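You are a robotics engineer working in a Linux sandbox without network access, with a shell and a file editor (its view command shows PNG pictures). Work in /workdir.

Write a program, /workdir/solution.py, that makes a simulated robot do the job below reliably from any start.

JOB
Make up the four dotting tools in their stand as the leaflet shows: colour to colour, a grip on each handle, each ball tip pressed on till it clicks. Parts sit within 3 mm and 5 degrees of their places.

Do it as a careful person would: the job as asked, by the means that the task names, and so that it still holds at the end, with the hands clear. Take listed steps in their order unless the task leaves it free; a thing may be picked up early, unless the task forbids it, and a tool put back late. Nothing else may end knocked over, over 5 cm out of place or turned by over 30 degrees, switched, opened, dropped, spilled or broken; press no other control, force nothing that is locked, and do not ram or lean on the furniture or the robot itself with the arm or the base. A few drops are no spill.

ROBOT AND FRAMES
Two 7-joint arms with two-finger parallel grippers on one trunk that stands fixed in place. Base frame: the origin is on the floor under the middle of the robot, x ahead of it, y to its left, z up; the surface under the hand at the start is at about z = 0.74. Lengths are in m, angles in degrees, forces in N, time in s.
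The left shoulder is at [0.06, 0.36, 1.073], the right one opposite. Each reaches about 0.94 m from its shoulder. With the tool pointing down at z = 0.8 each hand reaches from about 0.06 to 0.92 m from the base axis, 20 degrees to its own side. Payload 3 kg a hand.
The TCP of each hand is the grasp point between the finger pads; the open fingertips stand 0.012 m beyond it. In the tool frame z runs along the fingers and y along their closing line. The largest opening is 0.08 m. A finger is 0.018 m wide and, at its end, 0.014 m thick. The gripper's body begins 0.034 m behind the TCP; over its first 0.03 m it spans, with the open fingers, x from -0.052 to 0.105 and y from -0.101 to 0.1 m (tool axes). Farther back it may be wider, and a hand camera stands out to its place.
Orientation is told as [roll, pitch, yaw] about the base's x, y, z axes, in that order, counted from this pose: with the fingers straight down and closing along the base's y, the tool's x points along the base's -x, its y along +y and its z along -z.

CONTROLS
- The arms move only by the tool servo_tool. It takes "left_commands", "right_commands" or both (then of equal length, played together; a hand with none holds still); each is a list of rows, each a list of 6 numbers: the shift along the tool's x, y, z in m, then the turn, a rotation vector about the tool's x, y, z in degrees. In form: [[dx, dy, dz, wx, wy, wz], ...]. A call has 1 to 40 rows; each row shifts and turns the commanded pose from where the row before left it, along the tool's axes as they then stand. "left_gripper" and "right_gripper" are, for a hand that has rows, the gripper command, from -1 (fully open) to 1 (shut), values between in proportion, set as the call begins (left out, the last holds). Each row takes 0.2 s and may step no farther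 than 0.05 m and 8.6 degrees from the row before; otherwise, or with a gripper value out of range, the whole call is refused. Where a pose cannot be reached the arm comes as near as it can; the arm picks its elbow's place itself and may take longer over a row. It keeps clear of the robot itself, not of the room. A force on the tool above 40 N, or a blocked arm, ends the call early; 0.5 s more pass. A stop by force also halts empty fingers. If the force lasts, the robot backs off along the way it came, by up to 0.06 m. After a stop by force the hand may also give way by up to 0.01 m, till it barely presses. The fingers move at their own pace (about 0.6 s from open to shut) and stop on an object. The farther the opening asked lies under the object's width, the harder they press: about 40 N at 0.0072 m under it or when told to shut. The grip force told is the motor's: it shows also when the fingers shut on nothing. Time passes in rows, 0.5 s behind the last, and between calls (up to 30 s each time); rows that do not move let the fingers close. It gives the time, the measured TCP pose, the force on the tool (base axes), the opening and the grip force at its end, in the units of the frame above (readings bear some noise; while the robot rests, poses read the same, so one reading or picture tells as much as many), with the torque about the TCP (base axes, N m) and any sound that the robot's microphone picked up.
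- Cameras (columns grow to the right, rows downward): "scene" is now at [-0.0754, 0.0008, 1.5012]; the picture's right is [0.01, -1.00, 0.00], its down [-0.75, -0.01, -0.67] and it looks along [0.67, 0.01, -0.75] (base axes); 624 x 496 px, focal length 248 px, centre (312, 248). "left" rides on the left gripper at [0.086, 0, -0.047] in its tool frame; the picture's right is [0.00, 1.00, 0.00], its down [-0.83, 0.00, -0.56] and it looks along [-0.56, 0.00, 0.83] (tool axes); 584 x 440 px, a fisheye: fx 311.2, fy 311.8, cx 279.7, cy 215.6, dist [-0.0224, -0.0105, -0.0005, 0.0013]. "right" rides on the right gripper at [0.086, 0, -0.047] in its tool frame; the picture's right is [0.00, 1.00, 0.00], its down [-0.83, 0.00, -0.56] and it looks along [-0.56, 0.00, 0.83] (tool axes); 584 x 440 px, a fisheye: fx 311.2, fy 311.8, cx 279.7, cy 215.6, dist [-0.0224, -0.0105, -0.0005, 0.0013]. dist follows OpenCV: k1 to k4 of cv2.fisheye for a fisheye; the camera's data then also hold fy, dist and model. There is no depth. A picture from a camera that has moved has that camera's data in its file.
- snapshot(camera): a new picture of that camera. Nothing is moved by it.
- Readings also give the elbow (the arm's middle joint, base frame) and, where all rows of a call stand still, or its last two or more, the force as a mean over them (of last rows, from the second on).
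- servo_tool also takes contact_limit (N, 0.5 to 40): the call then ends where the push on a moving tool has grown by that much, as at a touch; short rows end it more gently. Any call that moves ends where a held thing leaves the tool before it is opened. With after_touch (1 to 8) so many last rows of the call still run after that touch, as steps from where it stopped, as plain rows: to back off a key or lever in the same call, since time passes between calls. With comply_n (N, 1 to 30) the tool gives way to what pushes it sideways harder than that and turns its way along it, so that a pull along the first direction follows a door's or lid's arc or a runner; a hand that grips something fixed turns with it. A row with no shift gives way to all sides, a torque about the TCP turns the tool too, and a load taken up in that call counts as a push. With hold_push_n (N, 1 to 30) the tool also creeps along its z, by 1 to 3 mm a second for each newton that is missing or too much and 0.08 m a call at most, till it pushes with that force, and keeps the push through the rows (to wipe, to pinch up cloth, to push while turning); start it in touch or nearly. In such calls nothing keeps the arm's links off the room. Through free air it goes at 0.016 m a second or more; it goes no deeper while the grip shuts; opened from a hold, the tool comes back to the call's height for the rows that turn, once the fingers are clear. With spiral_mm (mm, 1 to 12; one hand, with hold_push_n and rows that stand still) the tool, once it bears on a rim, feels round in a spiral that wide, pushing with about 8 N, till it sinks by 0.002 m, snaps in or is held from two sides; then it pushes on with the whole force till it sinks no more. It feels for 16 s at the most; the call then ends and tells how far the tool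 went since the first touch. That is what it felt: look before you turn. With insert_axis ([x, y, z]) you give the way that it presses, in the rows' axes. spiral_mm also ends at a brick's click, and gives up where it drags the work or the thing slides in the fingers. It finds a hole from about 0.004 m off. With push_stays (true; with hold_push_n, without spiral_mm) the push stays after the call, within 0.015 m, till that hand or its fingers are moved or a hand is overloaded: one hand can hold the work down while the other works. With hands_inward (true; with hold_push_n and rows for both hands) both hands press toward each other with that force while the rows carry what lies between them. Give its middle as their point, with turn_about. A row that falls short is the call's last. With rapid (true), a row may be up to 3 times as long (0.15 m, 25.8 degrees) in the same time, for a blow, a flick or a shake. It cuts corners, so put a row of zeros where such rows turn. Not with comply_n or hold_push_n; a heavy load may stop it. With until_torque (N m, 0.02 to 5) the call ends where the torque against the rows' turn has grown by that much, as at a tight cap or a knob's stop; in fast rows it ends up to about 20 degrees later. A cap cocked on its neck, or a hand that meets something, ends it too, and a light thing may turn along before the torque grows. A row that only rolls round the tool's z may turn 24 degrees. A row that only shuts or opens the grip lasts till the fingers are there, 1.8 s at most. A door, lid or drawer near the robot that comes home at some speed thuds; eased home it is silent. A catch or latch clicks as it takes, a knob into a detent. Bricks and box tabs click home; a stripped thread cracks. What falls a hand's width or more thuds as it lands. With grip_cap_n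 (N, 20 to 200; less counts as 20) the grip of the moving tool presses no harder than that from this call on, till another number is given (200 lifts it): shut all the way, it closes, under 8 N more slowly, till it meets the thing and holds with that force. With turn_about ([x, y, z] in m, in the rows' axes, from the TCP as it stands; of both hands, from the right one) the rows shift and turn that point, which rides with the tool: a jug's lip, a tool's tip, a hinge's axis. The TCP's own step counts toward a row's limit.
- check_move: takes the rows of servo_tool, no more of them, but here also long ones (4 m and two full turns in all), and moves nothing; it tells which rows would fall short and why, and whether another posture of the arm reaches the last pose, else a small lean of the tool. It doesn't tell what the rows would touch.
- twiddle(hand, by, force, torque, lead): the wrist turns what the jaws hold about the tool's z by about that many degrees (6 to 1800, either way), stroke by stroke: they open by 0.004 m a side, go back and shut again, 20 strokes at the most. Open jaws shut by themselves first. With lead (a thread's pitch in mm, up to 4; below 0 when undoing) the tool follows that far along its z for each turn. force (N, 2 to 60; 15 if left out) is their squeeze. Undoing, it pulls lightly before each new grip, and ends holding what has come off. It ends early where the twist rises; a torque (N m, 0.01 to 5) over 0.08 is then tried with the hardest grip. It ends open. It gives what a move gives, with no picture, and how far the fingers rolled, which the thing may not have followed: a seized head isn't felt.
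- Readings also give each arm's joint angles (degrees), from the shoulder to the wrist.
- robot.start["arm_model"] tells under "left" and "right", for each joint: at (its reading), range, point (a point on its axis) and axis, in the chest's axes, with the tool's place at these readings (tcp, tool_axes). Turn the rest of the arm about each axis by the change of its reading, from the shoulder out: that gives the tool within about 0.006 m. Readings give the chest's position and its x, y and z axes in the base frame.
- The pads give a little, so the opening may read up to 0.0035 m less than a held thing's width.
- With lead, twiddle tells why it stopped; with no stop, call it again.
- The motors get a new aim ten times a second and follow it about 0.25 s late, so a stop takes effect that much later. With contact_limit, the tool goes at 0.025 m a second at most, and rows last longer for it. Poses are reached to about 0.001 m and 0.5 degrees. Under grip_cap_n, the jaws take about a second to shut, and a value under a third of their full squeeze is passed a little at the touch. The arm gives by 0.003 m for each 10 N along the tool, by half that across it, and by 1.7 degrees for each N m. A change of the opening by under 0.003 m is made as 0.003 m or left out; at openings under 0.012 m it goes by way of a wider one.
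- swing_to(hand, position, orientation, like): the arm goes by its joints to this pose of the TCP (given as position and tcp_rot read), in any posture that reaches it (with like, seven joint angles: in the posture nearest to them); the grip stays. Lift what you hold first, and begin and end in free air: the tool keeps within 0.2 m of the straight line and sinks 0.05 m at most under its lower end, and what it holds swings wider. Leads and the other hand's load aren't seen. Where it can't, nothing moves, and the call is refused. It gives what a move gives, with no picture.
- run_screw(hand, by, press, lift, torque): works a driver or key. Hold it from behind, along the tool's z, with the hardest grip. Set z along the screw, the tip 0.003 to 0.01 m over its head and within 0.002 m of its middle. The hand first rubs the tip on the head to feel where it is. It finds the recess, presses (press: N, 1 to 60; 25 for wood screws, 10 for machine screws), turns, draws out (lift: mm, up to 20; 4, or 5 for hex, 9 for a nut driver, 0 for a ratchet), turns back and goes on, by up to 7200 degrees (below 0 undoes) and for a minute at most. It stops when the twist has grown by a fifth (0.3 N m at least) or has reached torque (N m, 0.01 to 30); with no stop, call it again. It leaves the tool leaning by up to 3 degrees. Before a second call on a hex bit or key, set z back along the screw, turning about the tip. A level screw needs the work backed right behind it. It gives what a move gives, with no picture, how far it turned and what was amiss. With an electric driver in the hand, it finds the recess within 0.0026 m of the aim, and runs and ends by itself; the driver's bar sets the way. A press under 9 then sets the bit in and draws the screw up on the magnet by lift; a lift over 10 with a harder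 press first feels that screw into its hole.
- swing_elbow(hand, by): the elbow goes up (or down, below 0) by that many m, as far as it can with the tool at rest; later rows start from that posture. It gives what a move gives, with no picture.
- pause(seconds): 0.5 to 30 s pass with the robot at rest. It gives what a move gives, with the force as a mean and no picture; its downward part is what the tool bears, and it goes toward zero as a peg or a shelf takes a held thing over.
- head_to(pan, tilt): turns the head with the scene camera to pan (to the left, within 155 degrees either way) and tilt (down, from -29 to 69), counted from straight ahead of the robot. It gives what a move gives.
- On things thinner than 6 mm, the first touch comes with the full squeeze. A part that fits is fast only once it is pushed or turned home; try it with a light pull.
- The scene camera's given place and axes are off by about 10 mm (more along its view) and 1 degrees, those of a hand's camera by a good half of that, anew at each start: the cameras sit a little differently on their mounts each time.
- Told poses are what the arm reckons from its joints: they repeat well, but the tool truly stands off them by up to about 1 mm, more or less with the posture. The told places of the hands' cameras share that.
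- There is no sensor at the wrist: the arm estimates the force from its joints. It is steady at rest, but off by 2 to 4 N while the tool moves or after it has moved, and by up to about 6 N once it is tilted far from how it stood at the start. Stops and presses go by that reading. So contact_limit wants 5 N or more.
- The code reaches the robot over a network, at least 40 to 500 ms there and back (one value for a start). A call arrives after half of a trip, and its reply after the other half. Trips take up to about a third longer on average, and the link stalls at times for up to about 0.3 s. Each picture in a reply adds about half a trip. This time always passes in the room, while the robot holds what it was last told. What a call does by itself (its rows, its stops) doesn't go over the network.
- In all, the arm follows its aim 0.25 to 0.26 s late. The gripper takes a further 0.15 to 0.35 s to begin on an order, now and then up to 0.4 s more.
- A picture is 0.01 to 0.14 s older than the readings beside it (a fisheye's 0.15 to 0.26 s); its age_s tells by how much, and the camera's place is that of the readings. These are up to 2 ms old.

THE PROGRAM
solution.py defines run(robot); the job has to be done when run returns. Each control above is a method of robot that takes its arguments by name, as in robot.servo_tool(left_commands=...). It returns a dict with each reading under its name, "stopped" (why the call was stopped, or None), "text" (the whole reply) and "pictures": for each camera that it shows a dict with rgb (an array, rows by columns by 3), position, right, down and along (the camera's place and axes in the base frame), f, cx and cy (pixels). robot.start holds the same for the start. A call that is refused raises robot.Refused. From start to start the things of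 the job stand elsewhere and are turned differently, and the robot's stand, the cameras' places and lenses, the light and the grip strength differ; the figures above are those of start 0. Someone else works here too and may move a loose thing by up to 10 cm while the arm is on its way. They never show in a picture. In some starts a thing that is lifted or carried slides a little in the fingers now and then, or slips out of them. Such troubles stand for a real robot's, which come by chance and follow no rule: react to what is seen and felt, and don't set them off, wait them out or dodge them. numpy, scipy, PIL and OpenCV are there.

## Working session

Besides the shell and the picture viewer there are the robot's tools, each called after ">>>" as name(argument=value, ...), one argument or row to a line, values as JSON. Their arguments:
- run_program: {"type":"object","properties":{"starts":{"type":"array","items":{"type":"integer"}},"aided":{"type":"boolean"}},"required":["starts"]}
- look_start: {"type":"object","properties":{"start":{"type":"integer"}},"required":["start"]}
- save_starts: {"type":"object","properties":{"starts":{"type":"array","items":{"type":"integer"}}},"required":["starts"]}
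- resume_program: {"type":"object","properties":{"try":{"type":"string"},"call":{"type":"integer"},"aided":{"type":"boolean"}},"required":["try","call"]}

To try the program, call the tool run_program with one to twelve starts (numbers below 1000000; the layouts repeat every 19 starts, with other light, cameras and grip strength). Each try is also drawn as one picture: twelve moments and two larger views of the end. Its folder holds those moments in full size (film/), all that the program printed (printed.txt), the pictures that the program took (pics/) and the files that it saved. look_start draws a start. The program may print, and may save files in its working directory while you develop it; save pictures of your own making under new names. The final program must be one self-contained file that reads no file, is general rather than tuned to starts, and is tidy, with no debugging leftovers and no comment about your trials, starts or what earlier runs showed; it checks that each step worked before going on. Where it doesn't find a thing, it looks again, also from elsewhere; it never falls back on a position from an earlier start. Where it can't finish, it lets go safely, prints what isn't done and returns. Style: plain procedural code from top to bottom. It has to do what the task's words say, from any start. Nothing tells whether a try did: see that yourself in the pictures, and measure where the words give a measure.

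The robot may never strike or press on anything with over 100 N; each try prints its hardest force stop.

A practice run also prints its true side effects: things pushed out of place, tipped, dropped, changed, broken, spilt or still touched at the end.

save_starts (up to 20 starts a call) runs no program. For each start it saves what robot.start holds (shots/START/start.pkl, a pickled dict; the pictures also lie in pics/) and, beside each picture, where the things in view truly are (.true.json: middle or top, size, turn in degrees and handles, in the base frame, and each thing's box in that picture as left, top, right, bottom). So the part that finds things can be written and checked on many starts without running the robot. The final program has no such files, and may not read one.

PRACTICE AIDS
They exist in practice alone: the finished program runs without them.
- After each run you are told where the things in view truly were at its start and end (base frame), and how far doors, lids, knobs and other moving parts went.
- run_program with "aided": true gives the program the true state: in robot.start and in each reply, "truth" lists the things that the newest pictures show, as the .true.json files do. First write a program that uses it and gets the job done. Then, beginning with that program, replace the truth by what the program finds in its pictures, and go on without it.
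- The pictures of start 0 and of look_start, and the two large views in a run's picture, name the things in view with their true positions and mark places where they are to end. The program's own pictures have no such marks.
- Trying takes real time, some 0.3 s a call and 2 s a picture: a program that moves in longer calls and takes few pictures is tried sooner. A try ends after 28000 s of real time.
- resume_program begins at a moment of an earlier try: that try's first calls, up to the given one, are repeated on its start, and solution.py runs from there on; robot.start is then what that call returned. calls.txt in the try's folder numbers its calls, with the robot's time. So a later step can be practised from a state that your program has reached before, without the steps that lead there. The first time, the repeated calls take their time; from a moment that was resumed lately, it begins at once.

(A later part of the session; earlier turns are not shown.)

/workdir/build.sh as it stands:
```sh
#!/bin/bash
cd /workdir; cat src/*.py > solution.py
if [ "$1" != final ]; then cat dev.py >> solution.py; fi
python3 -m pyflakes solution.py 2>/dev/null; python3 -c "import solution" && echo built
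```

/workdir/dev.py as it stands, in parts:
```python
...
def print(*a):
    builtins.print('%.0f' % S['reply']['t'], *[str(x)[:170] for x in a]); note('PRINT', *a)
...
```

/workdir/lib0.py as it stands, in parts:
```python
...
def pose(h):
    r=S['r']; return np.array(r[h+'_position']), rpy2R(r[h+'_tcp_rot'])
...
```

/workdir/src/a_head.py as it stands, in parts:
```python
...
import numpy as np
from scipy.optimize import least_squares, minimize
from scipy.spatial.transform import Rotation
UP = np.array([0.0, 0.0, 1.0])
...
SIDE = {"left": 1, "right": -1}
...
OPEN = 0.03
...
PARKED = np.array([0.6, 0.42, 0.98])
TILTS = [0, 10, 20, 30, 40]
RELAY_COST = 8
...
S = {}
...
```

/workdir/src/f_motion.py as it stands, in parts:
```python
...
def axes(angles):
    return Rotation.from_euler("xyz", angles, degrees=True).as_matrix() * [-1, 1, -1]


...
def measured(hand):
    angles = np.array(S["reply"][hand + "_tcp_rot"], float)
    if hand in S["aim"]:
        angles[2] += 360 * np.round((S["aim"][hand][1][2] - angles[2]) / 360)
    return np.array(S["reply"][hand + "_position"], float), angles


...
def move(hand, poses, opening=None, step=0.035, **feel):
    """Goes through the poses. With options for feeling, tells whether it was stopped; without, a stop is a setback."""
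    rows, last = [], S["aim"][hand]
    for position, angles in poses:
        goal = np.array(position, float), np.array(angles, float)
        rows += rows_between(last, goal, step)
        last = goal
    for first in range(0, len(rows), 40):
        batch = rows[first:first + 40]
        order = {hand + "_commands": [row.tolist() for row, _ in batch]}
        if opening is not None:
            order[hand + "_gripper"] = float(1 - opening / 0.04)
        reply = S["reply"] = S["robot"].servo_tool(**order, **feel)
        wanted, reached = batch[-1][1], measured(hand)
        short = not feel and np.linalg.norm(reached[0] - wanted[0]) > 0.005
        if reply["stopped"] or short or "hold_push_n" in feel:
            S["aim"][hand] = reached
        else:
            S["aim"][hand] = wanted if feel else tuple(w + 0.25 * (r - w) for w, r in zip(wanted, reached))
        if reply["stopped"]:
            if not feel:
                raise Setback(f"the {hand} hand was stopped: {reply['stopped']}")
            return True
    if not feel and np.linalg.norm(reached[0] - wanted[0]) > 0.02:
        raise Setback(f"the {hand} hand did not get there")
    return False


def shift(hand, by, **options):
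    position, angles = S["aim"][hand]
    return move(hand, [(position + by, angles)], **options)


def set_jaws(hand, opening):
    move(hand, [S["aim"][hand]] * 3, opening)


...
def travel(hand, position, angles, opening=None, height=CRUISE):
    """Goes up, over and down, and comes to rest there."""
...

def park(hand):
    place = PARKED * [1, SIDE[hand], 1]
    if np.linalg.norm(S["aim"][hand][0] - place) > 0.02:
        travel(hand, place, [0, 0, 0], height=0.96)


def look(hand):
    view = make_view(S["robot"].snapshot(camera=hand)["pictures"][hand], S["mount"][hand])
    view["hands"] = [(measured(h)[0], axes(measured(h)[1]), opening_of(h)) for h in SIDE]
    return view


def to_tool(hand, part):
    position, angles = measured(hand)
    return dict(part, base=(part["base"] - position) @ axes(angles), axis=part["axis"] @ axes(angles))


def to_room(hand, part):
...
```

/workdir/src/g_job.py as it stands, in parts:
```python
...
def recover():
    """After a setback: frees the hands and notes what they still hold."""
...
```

```bash
cd /workdir && cat src/g_job.py
```

```text
# ---------------------------------------------------------------- finding things

def lookouts(near):
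    """Views over the table, from the nearest to that place on."""
    for place in sorted(LOOKOUTS, key=lambda place: np.linalg.norm(place - near[:2])):
        hand = "left" if place[1] > 0 else "right"
        if S["hold"] and np.linalg.norm(place - shoulder(S["hold"]["hand"])[:2]) < 0.8:
            hand = S["hold"]["hand"]
        park(OTHER[hand])
        travel(hand, np.r_[place, 0.96 if not S["hold"] else 0.98], [0, 15, 0], height=0.96)
        yield look(hand), place


def view_stand_from(hand, place, swing, aside, height):
    """A view of the stand from about over it, with the hand turned by swing and set aside."""
    park(OTHER[hand])
    way = (place - shoulder(hand)) * [1, 1, 0]
    position = place - unit(way) * max(0, np.linalg.norm(way) - 0.75) + aside * np.cross(UP, unit(way))
    travel(hand, np.r_[position[:2], height], [0, 0, bearing(way) + swing], height=height)
    return look(hand)


def search_stand(hand, near):
    for view, place in lookouts(near):
        guess = stand_guess(view, place, 0.35)
        if guess is not None:
            found = find_stand(view_stand_from(hand, guess[:3], 0, 0, 0.98 if S["hold"] else CRUISE), guess, 0.15)
            if found:
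                S["stand"] = found[0]
                return
    raise Setback("the stand is not to be found")


def track_stand(view):
    found = fit_stand(view, S["stand"]) or find_stand(view, S["stand"], 0.25)
    if found:
        S["stand"] = found[0]
    return bool(found)


def calibrate(hand):
    """Learns from the stand's dots how this hand's camera sits on its mount."""
    for _ in range(3):
        sightings = []
        for swing, aside in ((-65, 0), (0, 0.05), (0, -0.05), (65, 0)):
            view = view_stand_from(hand, S["stand"][:3], swing, aside, 0.9)
            found = find_stand(view, S["stand"], 0.25)
            if found:
                sightings.append((view, found[1], found[2]))
        if len(sightings) == 4:
            mount, stand, misfit = solve_mount(sightings, found[0])
            if misfit < 0.6:
                S["mount"][hand], S["stand"] = mount, stand
                return
        search_stand(hand, S["stand"][:3])
    raise Setback(f"the {hand} camera's views of the stand do not agree")


def over_stand(point, margin):
    x, y, _ = (point - S["stand"][:3]) @ turn(UP * np.radians(S["stand"][3]))
    return abs(x) < 0.125 + margin and abs(y + 0.006) < 0.04 + margin


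def sightings_of(kind, colour):
    """Loose parts of this sort as they come into view, each with the other small parts round it as obstacles."""
    for view, place in lookouts(S["seen"][kind]):
        for part in spot(view, kind, colour, place, 0.26):
            if part["match"] > GLIMPSE[kind] and not over_stand(middle(part), 0):
                sorts = [("grip", None)] + [("tip", other) for other in COLOURS]
                others = [other for sort in sorts for other in spot(view, *sort, middle(part), 0.15)
                          if other["match"] > GLIMPSE[other["kind"]] and np.linalg.norm((middle(other) - middle(part))[:2]) > 0.012]
                yield part, [ball for other in others for ball in post(other["base"], along(other, length(other))[2], 0.008)]


# ---------------------------------------------------------------- picking up

def lying_grasp(part, yaw):
    position = along(part, BODY_GRASP)
    return np.r_[position[:2], max(position[2] + 0.0035, TABLE + 0.014)], np.array([0, 0, yaw])


def grasp_pose(part, tilt, yaw):
    if is_upright(part):
        return upright_pose(part["base"], top_hold(part["kind"], tilt), yaw)
    return lying_grasp(part, yaw + (bearing(part["axis"]) - yaw + 180) % 360 - 180)


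def choose_grasp(part, colour, balls):
    """The hand, tilt and yaw that take this part most cheaply toward its seat."""
    placing, balls = placing_costs(part["kind"], colour), balls + stand_posts()
    options = []
    for hand in SIDE:
        if is_upright(part):
            for tilt in TILTS:
                cost, pose = best_yaw(hand, part["base"], top_hold(part["kind"], tilt), balls)
                options.append((cost + min(placing[hand, tilt], RELAY_COST + tilt / 15), hand, tilt, pose[1][2]))
        else:
            onward = min([RELAY_COST] + [placing[OTHER[hand], tilt] for tilt in TILTS])
            for yaw in bearing(part["axis"]) + np.array([-360, 0, 360]):
                options.append((pose_cost(hand, *lying_grasp(part, yaw), np.array(balls)) + onward, hand, 0, yaw))
    cost, *grasp = min(options)
    return grasp if cost < np.inf else None


def take(hand, part, tilt, yaw):
    """Comes down on a sighted part, measuring it on the way, and lifts it. False if it is not there after all."""
    kind = part["kind"]
    park(OTHER[hand])
    position, angles = grasp_pose(part, tilt, yaw)
    travel(hand, np.r_[position[:2], max(0.905, position[2] + 0.1)], angles, OPEN)
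    views = [look(hand)]
    part = fit_loose(views, part, 0.004)
    if part["match"] < GLIMPSE[kind]:
        return False
    position, angles = grasp_pose(part, tilt, yaw)
    above = position + UP * 0.045
    if move(hand, [(np.r_[position[:2], S["aim"][hand][0][2]], angles), (above, angles), (above, angles)], step=0.025):
        raise Setback("something is in the hand's way")
    views.append(look(hand))
    part = fit_loose(views, part, 0.002)
    if min(fit_still(view, part)["match"] for view in views) < GLIMPSE[kind] or part["stray"] > 5:
        return False
    S["seen"][kind] = middle(part)
    position, angles = grasp_pose(part, tilt, yaw)
    settle(hand, position + UP * 0.036, angles)
    if shift(hand, position - measured(hand)[0], step=0.005, contact_limit=10):
        raise Setback(f"the fingers met something beside the {kind}")
    views.append(look(hand))
    part = fit_loose(views, part, 0.001)
    if fit_still(views[-1], part)["match"] < GLIMPSE[kind]:
        return False
    close_on(hand, part)
    shift(hand, UP * 0.05, step=0.02)
    return True


def fit_still(view, part):
    return fit_part([view], part, view["frame"][:, 0], [0.0004, 0.0004, 0.0004, 0.004, 0.004], length(part) / 2)


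def close_on(hand, part):
    """Shuts the fingers, checks the width, and notes how the part sits between them."""
    set_jaws(hand, 0)
    hold = to_tool(hand, part)
    height = -hold["base"] @ hold["axis"]
    width = 2 * np.interp(min(height, 0.01) if part["kind"] == "tip" else height, *profile(part)[:, :2].T)
    if not width - 0.003 < opening_of(hand) < width + 0.001:
        set_jaws(hand, OPEN)
        raise Setback(f"the fingers missed the {part['kind']}")
    grasped, axis = along(hold, height) * [1, 0, 1], unit(hold["axis"] * [1, 0, 1])
    S["hold"] = dict(kind=part["kind"], colour=part["colour"], hand=hand, base=grasped - height * axis, axis=axis)


def pick_up(kind, colour):
    for part, balls in sightings_of(kind, None if kind == "grip" else colour):
        grasp = choose_grasp(part, colour, balls)
        if grasp:
            if take(grasp[0], part, *grasp[1:]):
                return
            rise(grasp[0])
    raise Setback(f"no {kind} was found that a hand can take")


def rise(hand):
    height = S["aim"][hand][0][2]
    if height < CRUISE:
        shift(hand, UP * (CRUISE - height))


def check_hold(view):
    """Measures the held part again, and follows it if it has slid."""
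    hold = S["hold"]
    hand = hold["hand"]
    if opening_of(hand) < 0.002:
        raise Setback(f"the {hold['kind']} has slipped out")
    part, pivot = to_room(hand, hold), -hold["base"] @ hold["axis"]
    sideways = np.cross(axes(measured(hand)[1])[:, 1], part["axis"])
    kept = fit_part([view], part, sideways, [0.0004, 0.0004, 0.0005, 0.006, 0.005], pivot)
    nudges = [sign * np.eye(5)[k] for k in (0, 2, 3) for sign in (-1, 1)] + [np.zeros(5)]
    slid = fit_part([view], part, sideways, [0.003, 0.0005, 0.004, 0.07, 0.01], pivot, nudges)
    S["hold"] = to_tool(hand, slid if slid["match"] > kept["match"] + 0.12 else kept)


# ---------------------------------------------------------------- passing a part on

def hand_over(tilt):
    """One hand holds a handle out by its body, pin slanting up; the other takes it by the neck."""
    giver = S["hold"]["hand"]
    taker, side = OTHER[giver], SIDE[giver]
    meeting = np.array([np.clip(S["stand"][0] - 0.1, 0.5, 0.62), 0, CRUISE])
    offered = np.array([0, -45, -90 * side])
    park(taker)
    travel(giver, meeting, offered)
    check_hold(look(giver))
    part = to_room(giver, S["hold"])
    angles = angles_of(across(-part["axis"], -heading(0)) @ turn([0, np.radians(tilt), 0]))
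    travel(taker, along(part, 0.2), angles, OPEN, height=0.96)
    views = []
    for gap, slack in ((0.055, 0.002), (0.025, 0.001), (0, 0.001)):
        pose = along(part, GRASP_HEIGHT["handle"] + gap), angles
        move(taker, [pose, pose], step=0.02)
        views.append(look(taker))
        nudges = [np.zeros(5)] + [sign * np.eye(5)[k] for k in range(3) for sign in (-1, 1)]
        part = fit_part(views, part, heading(0), [slack, slack, slack, 0.008, 0.015], 0.06, nudges)
        if part["match"] < GLIMPSE["handle"]:
            raise Setback("the handle is not where it was held out")
    close_on(taker, part)
    set_jaws(giver, 0.035)
    shift(giver, -0.06 * axes(offered)[:, 2])
    check_hold(look(taker))
    park(giver)


def free_spot(hand):
    """A bare patch of the table that both hands reach."""
    for _ in range(2):
        view, place = next(lookouts(np.array([0.62, 0.0])))
        spots = [np.array([x, y, TABLE]) for x in np.arange(0.46, 0.78, 0.02) for y in np.arange(-0.16, 0.17, 0.02)]
        options = []
        for spot_ in spots:
            cost = sum(strain(h, spot_ + UP * 0.02, np.zeros(3)) for h in SIDE)
            if cost < np.inf and not over_stand(spot_, 0.075):
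                pixels = project(view, plane_grid(spot_, 0.065, 0.002))
                patch = cv2.medianBlur(np.log(sample(view["rgb"], pixels) + 8), 5)
                edges = np.abs(cv2.morphologyEx(patch, cv2.MORPH_GRADIENT, np.ones((3, 3)))).max(2) > 0.12
                options.append((100 * (edges | ~in_picture(view, pixels)).mean() + cost, tuple(spot_)))
        if options:
            return np.array(min(options)[1])
    raise Setback("there is no free spot on the table")


def set_down():
    """Puts the held part on the table, where either hand can take it."""
    hand = S["hold"]["hand"]
    place = free_spot(hand)
    check_hold(look(hand))
    hold = S["hold"]
    if abs(hold["axis"][2]) > 0.5:
        position, angles = best_yaw(hand, place, hold, stand_posts())[1]
    else:
        position, angles = place + [-0.018, 0, 0.012], np.zeros(3)
    travel(hand, position + UP * 0.012, angles)
    shift(hand, -UP * 0.018, step=0.003, contact_limit=6)
    S["seen"][hold["kind"]] = place
    let_go(hand)


def let_go(hand):
    set_jaws(hand, OPEN)
    S["hold"] = None
    position, angles = S["aim"][hand]
    move(hand, [(position + UP * 0.06, angles)] * 2, step=0.02)


# ---------------------------------------------------------------- seating a part

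def fit_in_stand(views, kind, colour):
    """Fits a part where it should sit in the stand, with the play that it has there."""
    part = seated(kind, colour)
    if kind == "handle":
        return fit_part(views, part, heading(0), [0.0004, 0.0004, 0.001, 0.012, 0.012], 0.014)
    nudges = [(0, 0, k, 0, 0) for k in (0, 1, 2)]
    return fit_part(views, part, heading(0), [0.001, 0.001, 0.0025, 0.01, 0.01], 0, nudges)


def height_over_seat(hand, colour):
    return (to_room(hand, S["hold"])["base"] - seated(S["hold"]["kind"], colour)["base"])[2]


def line_up(hand, colour, yaw):
    """Brings the held part just over its hole or pin, by what the camera shows of both."""
    kind, views = S["hold"]["kind"], []
    while len(views) < 2:
        before = hole(S["stand"], colour)
        base = before + UP * (ENTRY[kind] + 0.02 if views else 0.12)
        position, angles = upright_pose(base, S["hold"], yaw)
        if views:
            move(hand, [(np.r_[position[:2], S["aim"][hand][0][2]], angles), (position, angles), (position, angles)], step=0.025)
        else:
            travel(hand, position, angles, height=max(CRUISE, position[2]))
        views.append(look(hand))
        check_hold(views[-1])
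        if not track_stand(views[-1]) and len(views) == 1:
            search_stand(hand, before)
        if np.linalg.norm(hole(S["stand"], colour) - before) > 0.012:
            raise Setback("the stand has been moved")
    target = hole(S["stand"], colour)
    if kind != "handle":
        below = fit_in_stand(views, KINDS[KINDS.index(kind) - 1], colour)
        if below["match"] < GLIMPSE[below["kind"]]:
            raise Setback(f"the {colour} {below['kind']} does not show in the stand")
        target = np.r_[along(below, length(below))[:2], target[2]]
    settle(hand, *upright_pose(target + UP * (ENTRY[kind] + 0.004), S["hold"], yaw))


def feel_for_hole(hand):
    axis = -axes(S["aim"][hand][1])[2]
    move(hand, [S["aim"][hand]] * 3, hold_push_n=8, spiral_mm=4, insert_axis=axis.tolist())


def slide_home(hand, colour):
    """Lowers a handle into its hole or a grip down a handle's neck, till it rests."""
    for attempt in range(4):
        if attempt == 2:
            feel_for_hole(hand)
        else:
            shift(hand, -UP * (height_over_seat(hand, colour) + 0.003), step=0.004, contact_limit=8)
        if height_over_seat(hand, colour) < 0.004:
            return
    raise Setback(f"the {S['hold']['kind']} does not go down")


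def press_home(hand, colour):
    """Sets a tip on its pin and presses it on, little by little, till it clicks."""
    shift(hand, -UP * (height_over_seat(hand, colour) + 0.003), step=0.004, contact_limit=8)
    if height_over_seat(hand, colour) > 0.008:
        feel_for_hole(hand)
    for _ in range(8):
        if "snap" in S["reply"]["text"]:
            return
        if S["reply"][hand + "_contact_force"][2] > 22:
            break
        shift(hand, -UP * 0.002, step=0.002, grip_cap_n=200)
    raise Setback("the tip does not click")


def seat(colour, yaw):
    hand, kind = S["hold"]["hand"], S["hold"]["kind"]
    park(OTHER[hand])
    line_up(hand, colour, yaw)
    if kind == "tip":
        press_home(hand, colour)
    else:
        slide_home(hand, colour)
    let_go(hand)
    if not shows_seated(look(hand), kind, colour):
        raise Setback(f"the {kind} does not show in its place")


def shows_seated(view, kind, colour):
    track_stand(view)
    fit = fit_in_stand([view], kind, colour)
    return fit["match"] > GLIMPSE[kind] and abs((fit["base"] - seated(kind, colour)["base"])[2]) < 0.003


# ---------------------------------------------------------------- the job

def bring(kind, colour):
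    """Takes a part from wherever it is, passing it on as needed, and seats it."""
    for _ in range(8):
        hold = S["hold"]
        if not hold:
            pick_up(kind, colour)
            continue
        hand = hold["hand"]
        if abs(hold["axis"][2]) > 0.5:
            cost, pose = best_yaw(hand, seated(kind, colour)["base"], hold, stand_posts(colour))
            if cost < 2 * RELAY_COST:
                return seat(colour, pose[1][2])
        else:
            placing = placing_costs(kind, colour)
            cost, tilt = min((placing[OTHER[hand], tilt], tilt) for tilt in TILTS)
            if cost < RELAY_COST:
                hand_over(tilt)
                continue
        set_down()
    raise Setback(f"neither hand can bring the {kind} to its place")


def recover():
    """After a setback: frees the hands and notes what they still hold."""
    S["reply"] = S["robot"].pause(seconds=1.5)
    if S["hold"] and opening_of(S["hold"]["hand"]) < 0.002:
        S["seen"][S["hold"]["kind"]] = measured(S["hold"]["hand"])[0]
        S["hold"] = None
    for hand in sorted(SIDE, key=lambda hand: -measured(hand)[0][2]):
        position, angles = S["aim"][hand]
        if not S["hold"] or S["hold"]["hand"] != hand:
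            set_jaws(hand, OPEN)
        shift(hand, -0.04 * axes(angles)[:, 2] if position[2] > 0.9 else UP * 0.04, step=0.01)
        park(hand)


def fit_on(kind, colour):
    for _ in range(5):
        try:
            bring(kind, colour)
            S["fitted"][colour].append(kind)
            return
        except Setback as setback:
            print(f"{colour} {kind}: {setback}")
            recover()
    if S["hold"]:
        set_down()


def run(robot):
    S.clear()
    S.update(robot=robot, reply=robot.start, aim={}, hold=None, stand=None, mount={hand: np.zeros(6) for hand in SIDE},
             fitted={colour: [] for colour in COLOURS}, seen={kind: PARKED * [1, 1 if kind == "handle" else -1, 1] for kind in KINDS})
    for hand in SIDE:
        S["aim"][hand] = measured(hand)
    try:
        for hand in ("right", "left"):
            park(hand)
        search_stand("left", np.array([0.62, 0.05]))
        for hand in SIDE:
            calibrate(hand)
        for step, kind in enumerate(KINDS):
            for colour in sorted(COLOURS, key=lambda colour: -np.linalg.norm(hole(S["stand"], colour) - shoulder("right"))):
                if len(S["fitted"][colour]) == step:
                    fit_on(kind, colour)
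    except Setback as setback:
        print("Stopped:", setback)
    for hand in SIDE:
        park(hand)
    missing = [f"{colour} {kind}" for colour in COLOURS for kind in KINDS if kind not in S["fitted"][colour]]
    print("Not done: " + ", ".join(missing) if missing else "All four tools are made up.")
```

```bash
cd /workdir && ls runs | tail -8; awk '$1>100' runs/010_start3/out.txt | cut -c1-260 | head -120
```

```text
009_start5
009_start50012
009_start6
009_start600014
009_start700015
009_start800018
010_start3
010_start7
 101.6   servo r [642.0, -58.3, 753.8] [0.1, 0.0, 0.0] j[18.0, 47.0, 10.0, 100.0, -13.0, 35.0, 36.0] F[1.0, -0.9, 3.8] w12.0 move<set_jaws<close_on<take ["right joints allow a turn about the tool's z of: [120.0, -270.0]"]
 103.1   servo r [641.3, -58.7, 803.6] [0.1, 0.0, -0.1] j[17.0, 41.0, 12.0, 102.0, -12.0, 39.0, 35.0] F[1.6, 0.8, 1.1] w12.0 move<shift<take<pick_up ["right joints allow a turn about the tool's z of: [120.0, -270.0]"]
 107.8   servo r [620.7, 0.0, 930.1] [-0.2, -45.1, 89.8] j[-34.0, 54.0, 66.0, 116.0, -11.0, 22.0, -67.0] F[1.0, -0.8, 1.2] w12.0 move<travel<hand_over<bring ["right joints allow a turn about the tool's z of: [230.0, -170.0]"]
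 107.8 PIC 20 right hand_over<bring<fit_on<fit_on
 107.8 TRUTH held err [-0.2, -0.7, 0.2] tilt 45
 107.8 FIT fit_part<check_hold<g<hand_over n1 handle blue base[619.3, -18.3, 901.6] axis[0.1, 40.8, 40.3] m=0.67 s=3.5 d[-1.4, 0.1, 0.2]
 107.8 FIT fit_part<check_hold<g<hand_over n1 handle blue base[619.2, -17.0, 901.7] axis[0.2, 40.6, 40.5] m=0.76 s=3.0 d[-1.5, 1.4, 0.2]
 107.8 CHECK_HOLD handle blue base[33.1, 1.4, 7.1] axis[-57.3, 0.0, 0.4] m=0.67 s=3.5
 111.7   servo l [619.1, 123.6, 1041.6] [-47.3, 13.9, -14.8] j[8.0, 20.0, 1.0, 101.0, 46.0, 82.0, -15.0] F[-0.6, 1.9, 3.8] w29.8 move<travel<hand_over<bring ["left joints allow a turn about the tool's z of: [190.0, -130.0]"]
 113.6   servo l [620.0, 78.0, 996.2] [-47.3, 13.9, -14.8] j[14.0, 25.0, 1.0, 100.0, 49.0, 76.0, -16.0] F[-0.6, 0.2, 2.6] w29.8 move<hand_over<bring<fit_on ["left joints allow a turn about the tool's z of: [200.0, -140.0]"]
 113.6 PIC 21 left hand_over<bring<fit_on<fit_on
 113.6 TRUTH held err [-1.4, 0.1, 0.4] tilt 45
 113.6 FIT fit_part<hand_over<bring<fit_on n1 handle blue base[620.6, -16.3, 900.8] axis[0.1, 40.6, 40.4] m=0.63 s=1.2 d[1.3, 2.0, -0.8]
 115.7   servo l [620.8, 58.3, 975.2] [-47.3, 13.9, -14.9] j[15.0, 28.0, 2.0, 100.0, 50.0, 73.0, -16.0] F[-1.2, 2.4, 3.2] w29.8 move<hand_over<bring<fit_on ["left joints allow a turn about the tool's z of: [200.0, -140.0]"]
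 115.7 PIC 22 left hand_over<bring<fit_on<fit_on
 115.7 TRUTH held err [-1.4, 0.0, 0.4] tilt 45
 115.7 FIT fit_part<hand_over<bring<fit_on n2 handle blue base[620.7, -16.3, 901.1] axis[0.1, 40.6, 40.4] m=0.61 s=0.2 d[0.0, 0.0, 0.2]
 117.8   servo l [620.9, 41.1, 957.0] [-47.3, 13.9, -14.8] j[16.0, 30.0, 2.0, 99.0, 50.0, 71.0, -17.0] F[-0.4, 1.0, 3.2] w29.8 move<hand_over<bring<fit_on ["left joints allow a turn about the tool's z of: [200.0, -140.0]"]
 117.8 PIC 23 left hand_over<bring<fit_on<fit_on
 117.8 TRUTH held err [-1.4, 0.1, 0.4] tilt 45
 117.8 FIT fit_part<hand_over<bring<fit_on n3 handle blue base[620.7, -16.1, 901.1] axis[0.1, 40.6, 40.4] m=0.59 s=0.3 d[-0.0, 0.2, 0.1]
 120.4   servo l [620.9, 40.8, 957.5] [-47.4, 13.8, -14.8] j[16.0, 30.0, 2.0, 99.0, 50.0, 71.0, -17.0] F[-0.6, 0.7, 3.7] w8.6 move<set_jaws<close_on<hand_over ["left joints allow a turn about the tool's z of: [200.0, -140.0]"]
 122.2   servo r [620.0, 0.7, 930.2] [-0.2, -45.1, 90.1] j[-34.0, 54.0, 66.0, 116.0, -11.0, 22.0, -67.0] F[-0.1, -1.4, 1.4] w34.8 move<set_jaws<hand_over<bring ["right joints allow a turn about the tool's z of: [230.0, -170.0]"]
 123.5   servo r [619.5, -41.9, 972.1] [-0.2, -45.1, 90.0] j[-44.0, 51.0, 73.0, 119.0, -10.0, 27.0, -68.0] F[-0.2, 0.0, 0.3] w34.8 move<shift<hand_over<bring ["right joints allow a turn about the tool's z of: [220.0, -170.0]"]
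 123.5 PIC 24 left hand_over<bring<fit_on<fit_on
 123.5 TRUTH held err [0.6, 0.6, -0.5] tilt 46
 123.5 FIT fit_part<check_hold<g<hand_over n1 handle blue base[620.6, -16.1, 900.8] axis[0.0, 41.0, 40.1] m=0.60 s=1.6 d[0.2, 0.3, -0.3]
 123.5 FIT fit_part<check_hold<g<hand_over n1 handle blue base[620.6, -15.8, 901.2] axis[-0.2, 41.1, 40.0] m=0.63 s=1.5 d[0.1, 0.6, 0.1]
 123.5 CHECK_HOLD handle blue base[-27.5, 0.4, 75.2] axis[19.8, 0.1, -53.8] m=0.60 s=1.6
 127.9   servo r [599.8, -420.1, 980.8] [0.0, -0.1, 0.2] j[-46.0, 7.0, 40.0, 126.0, -6.0, 49.0, -2.0] F[2.3, -0.7, 2.2] w34.8 move<travel<park<hand_over ["right joints allow a turn about the tool's z of: [120.0, -240.0]"]
 134.1   servo l [854.7, 110.1, 978.4] [-0.2, 20.1, 174.1] j[6.0, 52.0, 20.0, 62.0, -26.0, 50.0, -156.0] F[1.5, 1.2, -2.0] w8.6 move<travel<line_up<seat ["left joints allow a turn about the tool's z of: [60.0, -300.0]"]
 134.1 PIC 25 left line_up<seat<bring<fit_on
 134.1 TRUTH held err [-0.2, -0.3, -0.2] tilt 0
 134.1 FIT fit_part<check_hold<g<line_up n1 handle blue base[854.5, 111.4, 898.4] axis[0.1, -0.5, 57.3] m=0.67 s=3.2 d[-0.2, 1.5, 0.0]
 134.1 FIT fit_part<check_hold<g<line_up n1 handle blue base[854.0, 111.7, 897.0] axis[-0.3, -0.5, 57.3] m=0.75 s=2.6 d[-0.7, 1.7, -1.3]
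 134.1 CHECK_HOLD handle blue base[-27.8, -1.1, 75.1] axis[19.9, 0.3, -53.7] m=0.67 s=3.2
 134.1 FIT_STAND [861.6, 20.8, 777.8] 93.69 n=95
 137.1   servo l [855.5, 110.6, 878.0] [0.3, 20.2, 174.3] j[6.0, 59.0, 18.0, 63.0, -28.0, 41.0, -154.0] F[1.3, 1.0, -0.6] w8.6 move<line_up<seat<bring ["left joints allow a turn about the tool's z of: [60.0, -300.0]"]
 137.1 PIC 26 left line_up<seat<bring<fit_on
 137.1 TRUTH held err [0.5, 1.2, 0.5] tilt 0
 137.1 FIT fit_part<check_hold<g<line_up n1 handle blue base[855.2, 111.4, 798.2] axis[0.1, 0.0, 57.3] m=0.57 s=0.9 d[-0.2, 0.2, 0.2]
 137.1 FIT fit_part<check_hold<g<line_up n1 handle blue base[855.1, 111.4, 798.4] axis[0.2, 0.0, 57.3] m=0.58 s=0.5 d[-0.3, 0.2, 0.4]
 137.1 CHECK_HOLD handle blue base[-27.9, -1.2, 74.8] axis[19.9, 0.3, -53.7] m=0.57 s=0.9
 137.1 FIT_STAND [861.4, 20.6, 777.9] 93.70 n=91
 139.0   servo l [855.4, 110.1, 861.3] [0.3, 20.4, 173.9] j[7.0, 61.0, 18.0, 63.0, -28.0, 40.0, -154.0] F[1.1, 1.2, -1.7] w8.6 move<settle<line_up<seat ["left joints allow a turn about the tool's z of: [60.0, -300.0]"]
 140.0   servo l [855.4, 109.2, 862.3] [0.3, 20.4, 174.0] j[7.0, 61.0, 18.0, 63.0, -28.0, 40.0, -154.0] F[1.5, 2.3, -1.1] w8.6 move<shift<settle<line_up ["left joints allow a turn about the tool's z of: [60.0, -300.0]"]
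 140.0 HEIGHT_OVER_SEAT 32.6
 142.7   servo l [855.9, 109.2, 830.1] [0.2, 20.4, 173.9] j[7.0, 64.0, 17.0, 61.0, -29.0, 38.0, -154.0] F[1.1, 1.7, 4.5] w8.6 move<shift<slide_home<seat ["left joints allow a turn about the tool's z of: [60.0, -300.0]"]
 142.7 HEIGHT_OVER_SEAT 0.4
 145.1   servo l [855.9, 109.1, 830.2] [0.2, 20.4, 173.9] j[7.0, 64.0, 17.0, 61.0, -29.0, 38.0, -154.0] F[2.3, 1.2, -0.4] w29.5 move<set_jaws<let_go<seat ["left joints allow a turn about the tool's z of: [60.0, -300.0]"]
 146.8   servo l [856.1, 109.5, 886.7] [0.2, 20.4, 173.9] j[6.0, 58.0, 19.0, 63.0, -28.0, 42.0, -155.0] F[1.5, 0.2, -0.9] w29.5 move<let_go<seat<bring ["left joints allow a turn about the tool's z of: [60.0, -300.0]"]
 146.8 PIC 27 left seat<bring<fit_on<fit_on
 146.8 FIT_STAND [861.5, 20.1, 777.9] 93.70 n=92
 146.8 FIT fit_part<fit_in_stand<shows_seated<g n1 handle blue base[855.7, 109.8, 749.9] axis[0.1, -0.1, 57.3] m=0.63 s=0.3 d[-0.0, -0.0, -0.0]
 146.8 SHOWS_SEATED True
 146.8 ===== handle green
 154.0   servo l [619.3, 9.8, 959.4] [0.0, 15.1, 0.0] j[32.0, 34.0, -2.0, 85.0, 9.0, 75.0, 26.0] F[-0.3, -0.8, 1.4] w29.5 move<travel<lookouts<sightings_of ["left joints allow a turn about the tool's z of: [260.0, -100.0]"]
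 154.0 PIC 28 left lookouts<sightings_of<pick_up<bring
 154.0 SPOT handle green [([711.0, 231.0, 751.0], (0.64), False_), ([672.0, 228.0, 753.0], (0.41), False_)]
 154.0 SPOT grip None []
 154.0 SPOT tip red []
 154.0 SPOT tip yellow []
 154.0 SPOT tip green []
 154.0 SPOT tip blue []
 154.0 CHOOSE_GRASP ['left', 0, np.float64(4.273212280150317)]
 159.8   servo l [399.6, 83.7, 904.1] [0.0, -0.1, 94.2] j[132.0, 51.0, -90.0, 144.0, 64.0, 60.0, 90.0] F[-0.9, -2.6, -0.4] w29.5 move<travel<take<pick_up ["left joints allow a turn about the tool's z of: [340.0, -30.0]"]
 159.8 PRINT green handle: the left hand did not get there
 162.3   pause r [599.9, -419.7, 980.8] [0.0, -0.2, 0.2] j[-45.0, 7.0, 40.0, 126.0, -6.0, 49.0, -2.0] F[2.2, -0.7, 2.0] w34.8 recover<fit_on<fit_on<run 
 164.1   servo r [599.9, -419.7, 980.8] [0.0, -0.2, -0.3] j[-45.0, 7.0, 40.0, 126.0, -6.0, 49.0, -2.0] F[1.6, -1.4, 2.2] w30.0 move<set_jaws<recover<fit_on ["right joints allow a turn about the tool's z of: [120.0, -240.0]"]
 165.8   servo r [600.2, -420.0, 1020.3] [0.0, -0.2, -0.3] j[-46.0, 3.0, 40.0, 124.0, -2.0, 54.0, -4.0] F[1.2, -0.1, 1.3] w30.0 move<shift<recover<fit_on ["right joints allow a turn about the tool's z of: [120.0, -200.0]"]
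 167.6   servo r [600.0, -419.8, 980.0] [0.0, 0.1, 0.1] j[-44.0, 7.0, 39.0, 126.0, -6.0, 49.0, -2.0] F[1.9, 0.2, 3.4] w30.0 move<travel<park<recover ["right joints allow a turn about the tool's z of: [120.0, -240.0]"]
 169.0   servo l [399.2, 83.3, 904.1] [0.0, -0.1, 94.2] j[132.0, 51.0, -90.0, 144.0, 64.0, 60.0, 90.0] F[0.3, -2.2, -0.5] w29.5 move<set_jaws<recover<fit_on ["left joints allow a turn about the tool's z of: [340.0, -30.0]"]
 170.8   servo l [399.1, 83.4, 944.2] [0.0, -0.1, 94.2] j[136.0, 51.0, -98.0, 143.0, 59.0, 64.0, 92.0] F[0.8, -0.3, 0.1] w29.5 move<shift<recover<fit_on ["left joints allow a turn about the tool's z of: [330.0, -30.0]"]
 173.4   servo l [435.6, 144.8, 963.9] [0.0, 0.1, 142.1] j[117.0, 99.0, -106.0, 140.0, 83.0, 107.0, 119.0] F[0.4, 0.1, -0.5] w29.5 move<travel<park<recover ['left hand out of reach, approached as far as the arm can: row 8 (row 8: joint 2, 7 at its end (1 is at
 173.4 PRINT Stopped: the left hand did not get there
 174.4   servo l [436.0, 146.2, 964.0] [0.0, 0.1, 142.0] j[117.0, 99.0, -106.0, 140.0, 83.0, 107.0, 119.0] F[1.0, -0.6, -0.7] w29.5 move<travel<park<run ['left hand out of reach, approached as far as the arm can: row 1 (row 1: joint 2, 7 at its end (1 is at th
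```

```bash
cd /workdir && grep -E "=====|TRUTH|SOLVE|HEIGHT|SHOWS" runs/010_start7/out.txt | cut -c1-150 | head -130
```

```text
  24.0 SOLVE_MOUNT [-7.0, 0.2, 17.8] [-0.17, 0.21, 0.14] stand [ 7.389000e-01 -3.710000e-02  7.780000e-01  1.279003e+02] misfit 0.14
  40.9 SOLVE_MOUNT [-0.0, 0.1, -0.7] [-0.11, -0.03, -0.23] stand [ 7.381000e-01 -3.740000e-02  7.780000e-01  1.279673e+02] misfit 0.15
  40.9 ===== handle red
  64.0 TRUTH held err [0.3, 0.4, -0.1] tilt 45
  69.2 TRUTH held err [-1.0, 0.5, -0.0] tilt 45
  70.8 TRUTH held err [-1.0, 0.6, -0.0] tilt 45
  72.6 TRUTH held err [-1.0, 0.4, -0.0] tilt 45
  77.8 TRUTH held err [-1.5, 0.0, -0.8] tilt 45
  84.6 TRUTH held err [-0.9, 0.2, -1.4] tilt 0
  87.2 TRUTH held err [-1.2, 0.8, -0.6] tilt 0
  88.8 HEIGHT_OVER_SEAT 31.7
  91.3 HEIGHT_OVER_SEAT -0.9
  95.1 SHOWS_SEATED True
  95.1 ===== handle yellow
 117.9 TRUTH held err [0.1, 0.4, -0.6] tilt 45
 123.0 TRUTH held err [-0.7, -0.1, 0.7] tilt 45
 124.7 TRUTH held err [-0.7, -0.2, 0.7] tilt 45
 126.4 TRUTH held err [-0.8, -0.3, 0.8] tilt 45
 131.3 TRUTH held err [-0.6, 0.1, -1.1] tilt 45
 137.8 TRUTH held err [-0.6, 0.9, -1.2] tilt 0
 140.4 TRUTH held err [-0.8, -0.1, -1.1] tilt 0
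 142.0 HEIGHT_OVER_SEAT 32.2
 144.5 HEIGHT_OVER_SEAT -0.5
 147.6 SHOWS_SEATED True
 147.6 ===== handle green
 172.5 TRUTH held err [0.3, 0.5, -0.8] tilt 45
 177.6 TRUTH held err [-0.6, 0.2, 0.7] tilt 45
 179.3 TRUTH held err [-0.6, 0.3, 0.7] tilt 45
 181.1 TRUTH held err [-0.6, 0.2, 0.7] tilt 45
 186.1 TRUTH held err [-0.4, 1.0, -0.8] tilt 45
 192.7 TRUTH held err [-0.4, 0.9, -1.4] tilt 0
 195.3 TRUTH held err [-1.2, 0.4, -1.0] tilt 0
 196.8 HEIGHT_OVER_SEAT 32.3
 199.6 HEIGHT_OVER_SEAT -1.0
 202.8 SHOWS_SEATED True
 202.8 ===== handle blue
 225.9 TRUTH held err [0.3, 1.1, -0.9] tilt 45
 231.1 TRUTH held err [-0.5, 0.7, -0.0] tilt 45
 232.8 TRUTH held err [-0.5, 0.7, -0.0] tilt 45
 234.5 TRUTH held err [-0.5, 0.7, -0.0] tilt 45
 239.6 TRUTH held err [-1.1, -0.3, -1.1] tilt 45
 246.2 TRUTH held err [-0.3, 1.1, -0.5] tilt 1
 248.5 TRUTH held err [-0.7, 0.2, -1.0] tilt 0
 250.1 HEIGHT_OVER_SEAT 32.1
 252.8 HEIGHT_OVER_SEAT -0.7
 256.0 SHOWS_SEATED True
 256.0 ===== grip red
 285.8 TRUTH held err [-0.6, 0.0, -0.6] tilt 0
 287.9 TRUTH held err [-0.8, -0.3, -0.1] tilt 0
 289.5 HEIGHT_OVER_SEAT 43.3
 292.6 HEIGHT_OVER_SEAT 0.1
 296.4 SHOWS_SEATED True
 296.4 ===== grip yellow
 318.1 TRUTH held err [-0.5, 0.4, -0.5] tilt 0
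 320.0 TRUTH held err [-0.9, -0.7, -0.8] tilt 0
 321.6 HEIGHT_OVER_SEAT 42.7
 324.7 HEIGHT_OVER_SEAT -0.2
 327.9 SHOWS_SEATED True
 327.9 ===== grip green
 350.1 TRUTH held err [-0.8, 0.1, -0.8] tilt 0
 352.0 TRUTH held err [-0.8, 0.4, -0.4] tilt 0
 353.6 HEIGHT_OVER_SEAT 42.9
 356.7 HEIGHT_OVER_SEAT -0.4
 360.3 SHOWS_SEATED True
 360.3 ===== grip blue
 380.4 TRUTH held err [-1.5, -0.3, -0.8] tilt 0
 382.4 TRUTH held err [-1.4, 0.2, 0.1] tilt 0
 383.9 HEIGHT_OVER_SEAT 43.0
 387.0 HEIGHT_OVER_SEAT -0.6
 390.8 SHOWS_SEATED True
 390.8 ===== tip red
 412.3 TRUTH held err [0.5, 0.7, -0.4] tilt 0
 414.2 TRUTH held err [-0.4, 0.8, -1.2] tilt 0
 415.8 HEIGHT_OVER_SEAT 12.7
 417.5 HEIGHT_OVER_SEAT 5.2
 426.7 SHOWS_SEATED True
 426.7 ===== tip yellow
 447.7 TRUTH held err [-0.3, -0.9, -1.0] tilt 0
 449.6 TRUTH held err [-0.2, 0.2, 0.1] tilt 0
 453.9 HEIGHT_OVER_SEAT 13.2
 455.7 HEIGHT_OVER_SEAT 4.9
 465.0 SHOWS_SEATED True
 465.0 ===== tip green
 486.6 TRUTH held err [-0.4, 0.3, -0.3] tilt 1
 488.5 TRUTH held err [-0.9, -0.0, -0.8] tilt 1
 492.8 HEIGHT_OVER_SEAT 13.4
 494.7 HEIGHT_OVER_SEAT 4.2
 503.8 SHOWS_SEATED True
 503.8 ===== tip blue
 524.3 TRUTH held err [-0.2, 0.4, -0.1] tilt 0
 526.2 TRUTH held err [0.0, 0.7, 0.1] tilt 0
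 527.8 HEIGHT_OVER_SEAT 13.4
 529.7 HEIGHT_OVER_SEAT 3.9
 538.7 SHOWS_SEATED True
```

```bash
cd /workdir && python3 - <<'E'
import re
p='src/f_motion.py'; s=open(p).read()
s=s.replace('''        wanted, reached = batch[-1][1], measured(hand)
''','''        frame = axes(reply[hand + "_tcp_rot"])
        S["aim"][hand] = min((pose for _, pose in batch), key=lambda pose: np.linalg.norm(axes(pose[1]) - frame))
        wanted, reached = batch[-1][1], measured(hand)
''')
s=s.replace('''def park(hand):
    place = PARKED * [1, SIDE[hand], 1]
    if np.linalg.norm(S["aim"][hand][0] - place) > 0.02:
        travel(hand, place, [0, 0, 0], height=0.96)
''','''def park(hand):
    place = PARKED * [1, SIDE[hand], 1]
    if np.linalg.norm(S["aim"][hand][0] - place) > 0.02:
        travel(hand, place, [0, 0, 0], height=0.96)


def swing_back(hand):
    """Parks an arm by its joints, out of a posture that straight moves do not get it out of."""
    place = PARKED * [1, SIDE[hand], 1]
    try:
        S["reply"] = S["robot"].swing_to(hand=hand, position=place.tolist(), orientation=[0, 0, 0], like=PARKED_JOINTS)
    except S["robot"].Refused as refusal:
        print(f"The {hand} arm cannot be parked: {refusal}")
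    else:
        S["aim"][hand] = place, np.zeros(3)
        S["aim"][hand] = measured(hand)
''')
open(p,'w').write(s)
p='src/a_head.py'; s=open(p).read()
s=s.replace('TILTS = [','PARKED_JOINTS = [0, 6, 0, 126, 0, 49, 0]\nTILTS = [').replace('least_squares, minimize','least_squares')
open(p,'w').write(s)
p='src/g_job.py'; s=open(p).read()
s=s.replace('''        if not S["hold"] or S["hold"]["hand"] != hand:
            set_jaws(hand, OPEN)
        shift(hand, -0.04 * axes(angles)[:, 2] if position[2] > 0.9 else UP * 0.04, step=0.01)
        park(hand)
''','''        try:
            if not S["hold"] or S["hold"]["hand"] != hand:
                set_jaws(hand, OPEN)
            shift(hand, -0.04 * axes(angles)[:, 2] if position[2] > 0.9 else UP * 0.04, step=0.01)
            park(hand)
        except Setback:
            swing_back(hand)
''')
s=s.replace('''        print("Stopped:", setback)
    for hand in SIDE:
        park(hand)
''','''        print("Stopped:", setback)
    recover()
''')
open(p,'w').write(s)
E
./build.sh
```

```text
built
```

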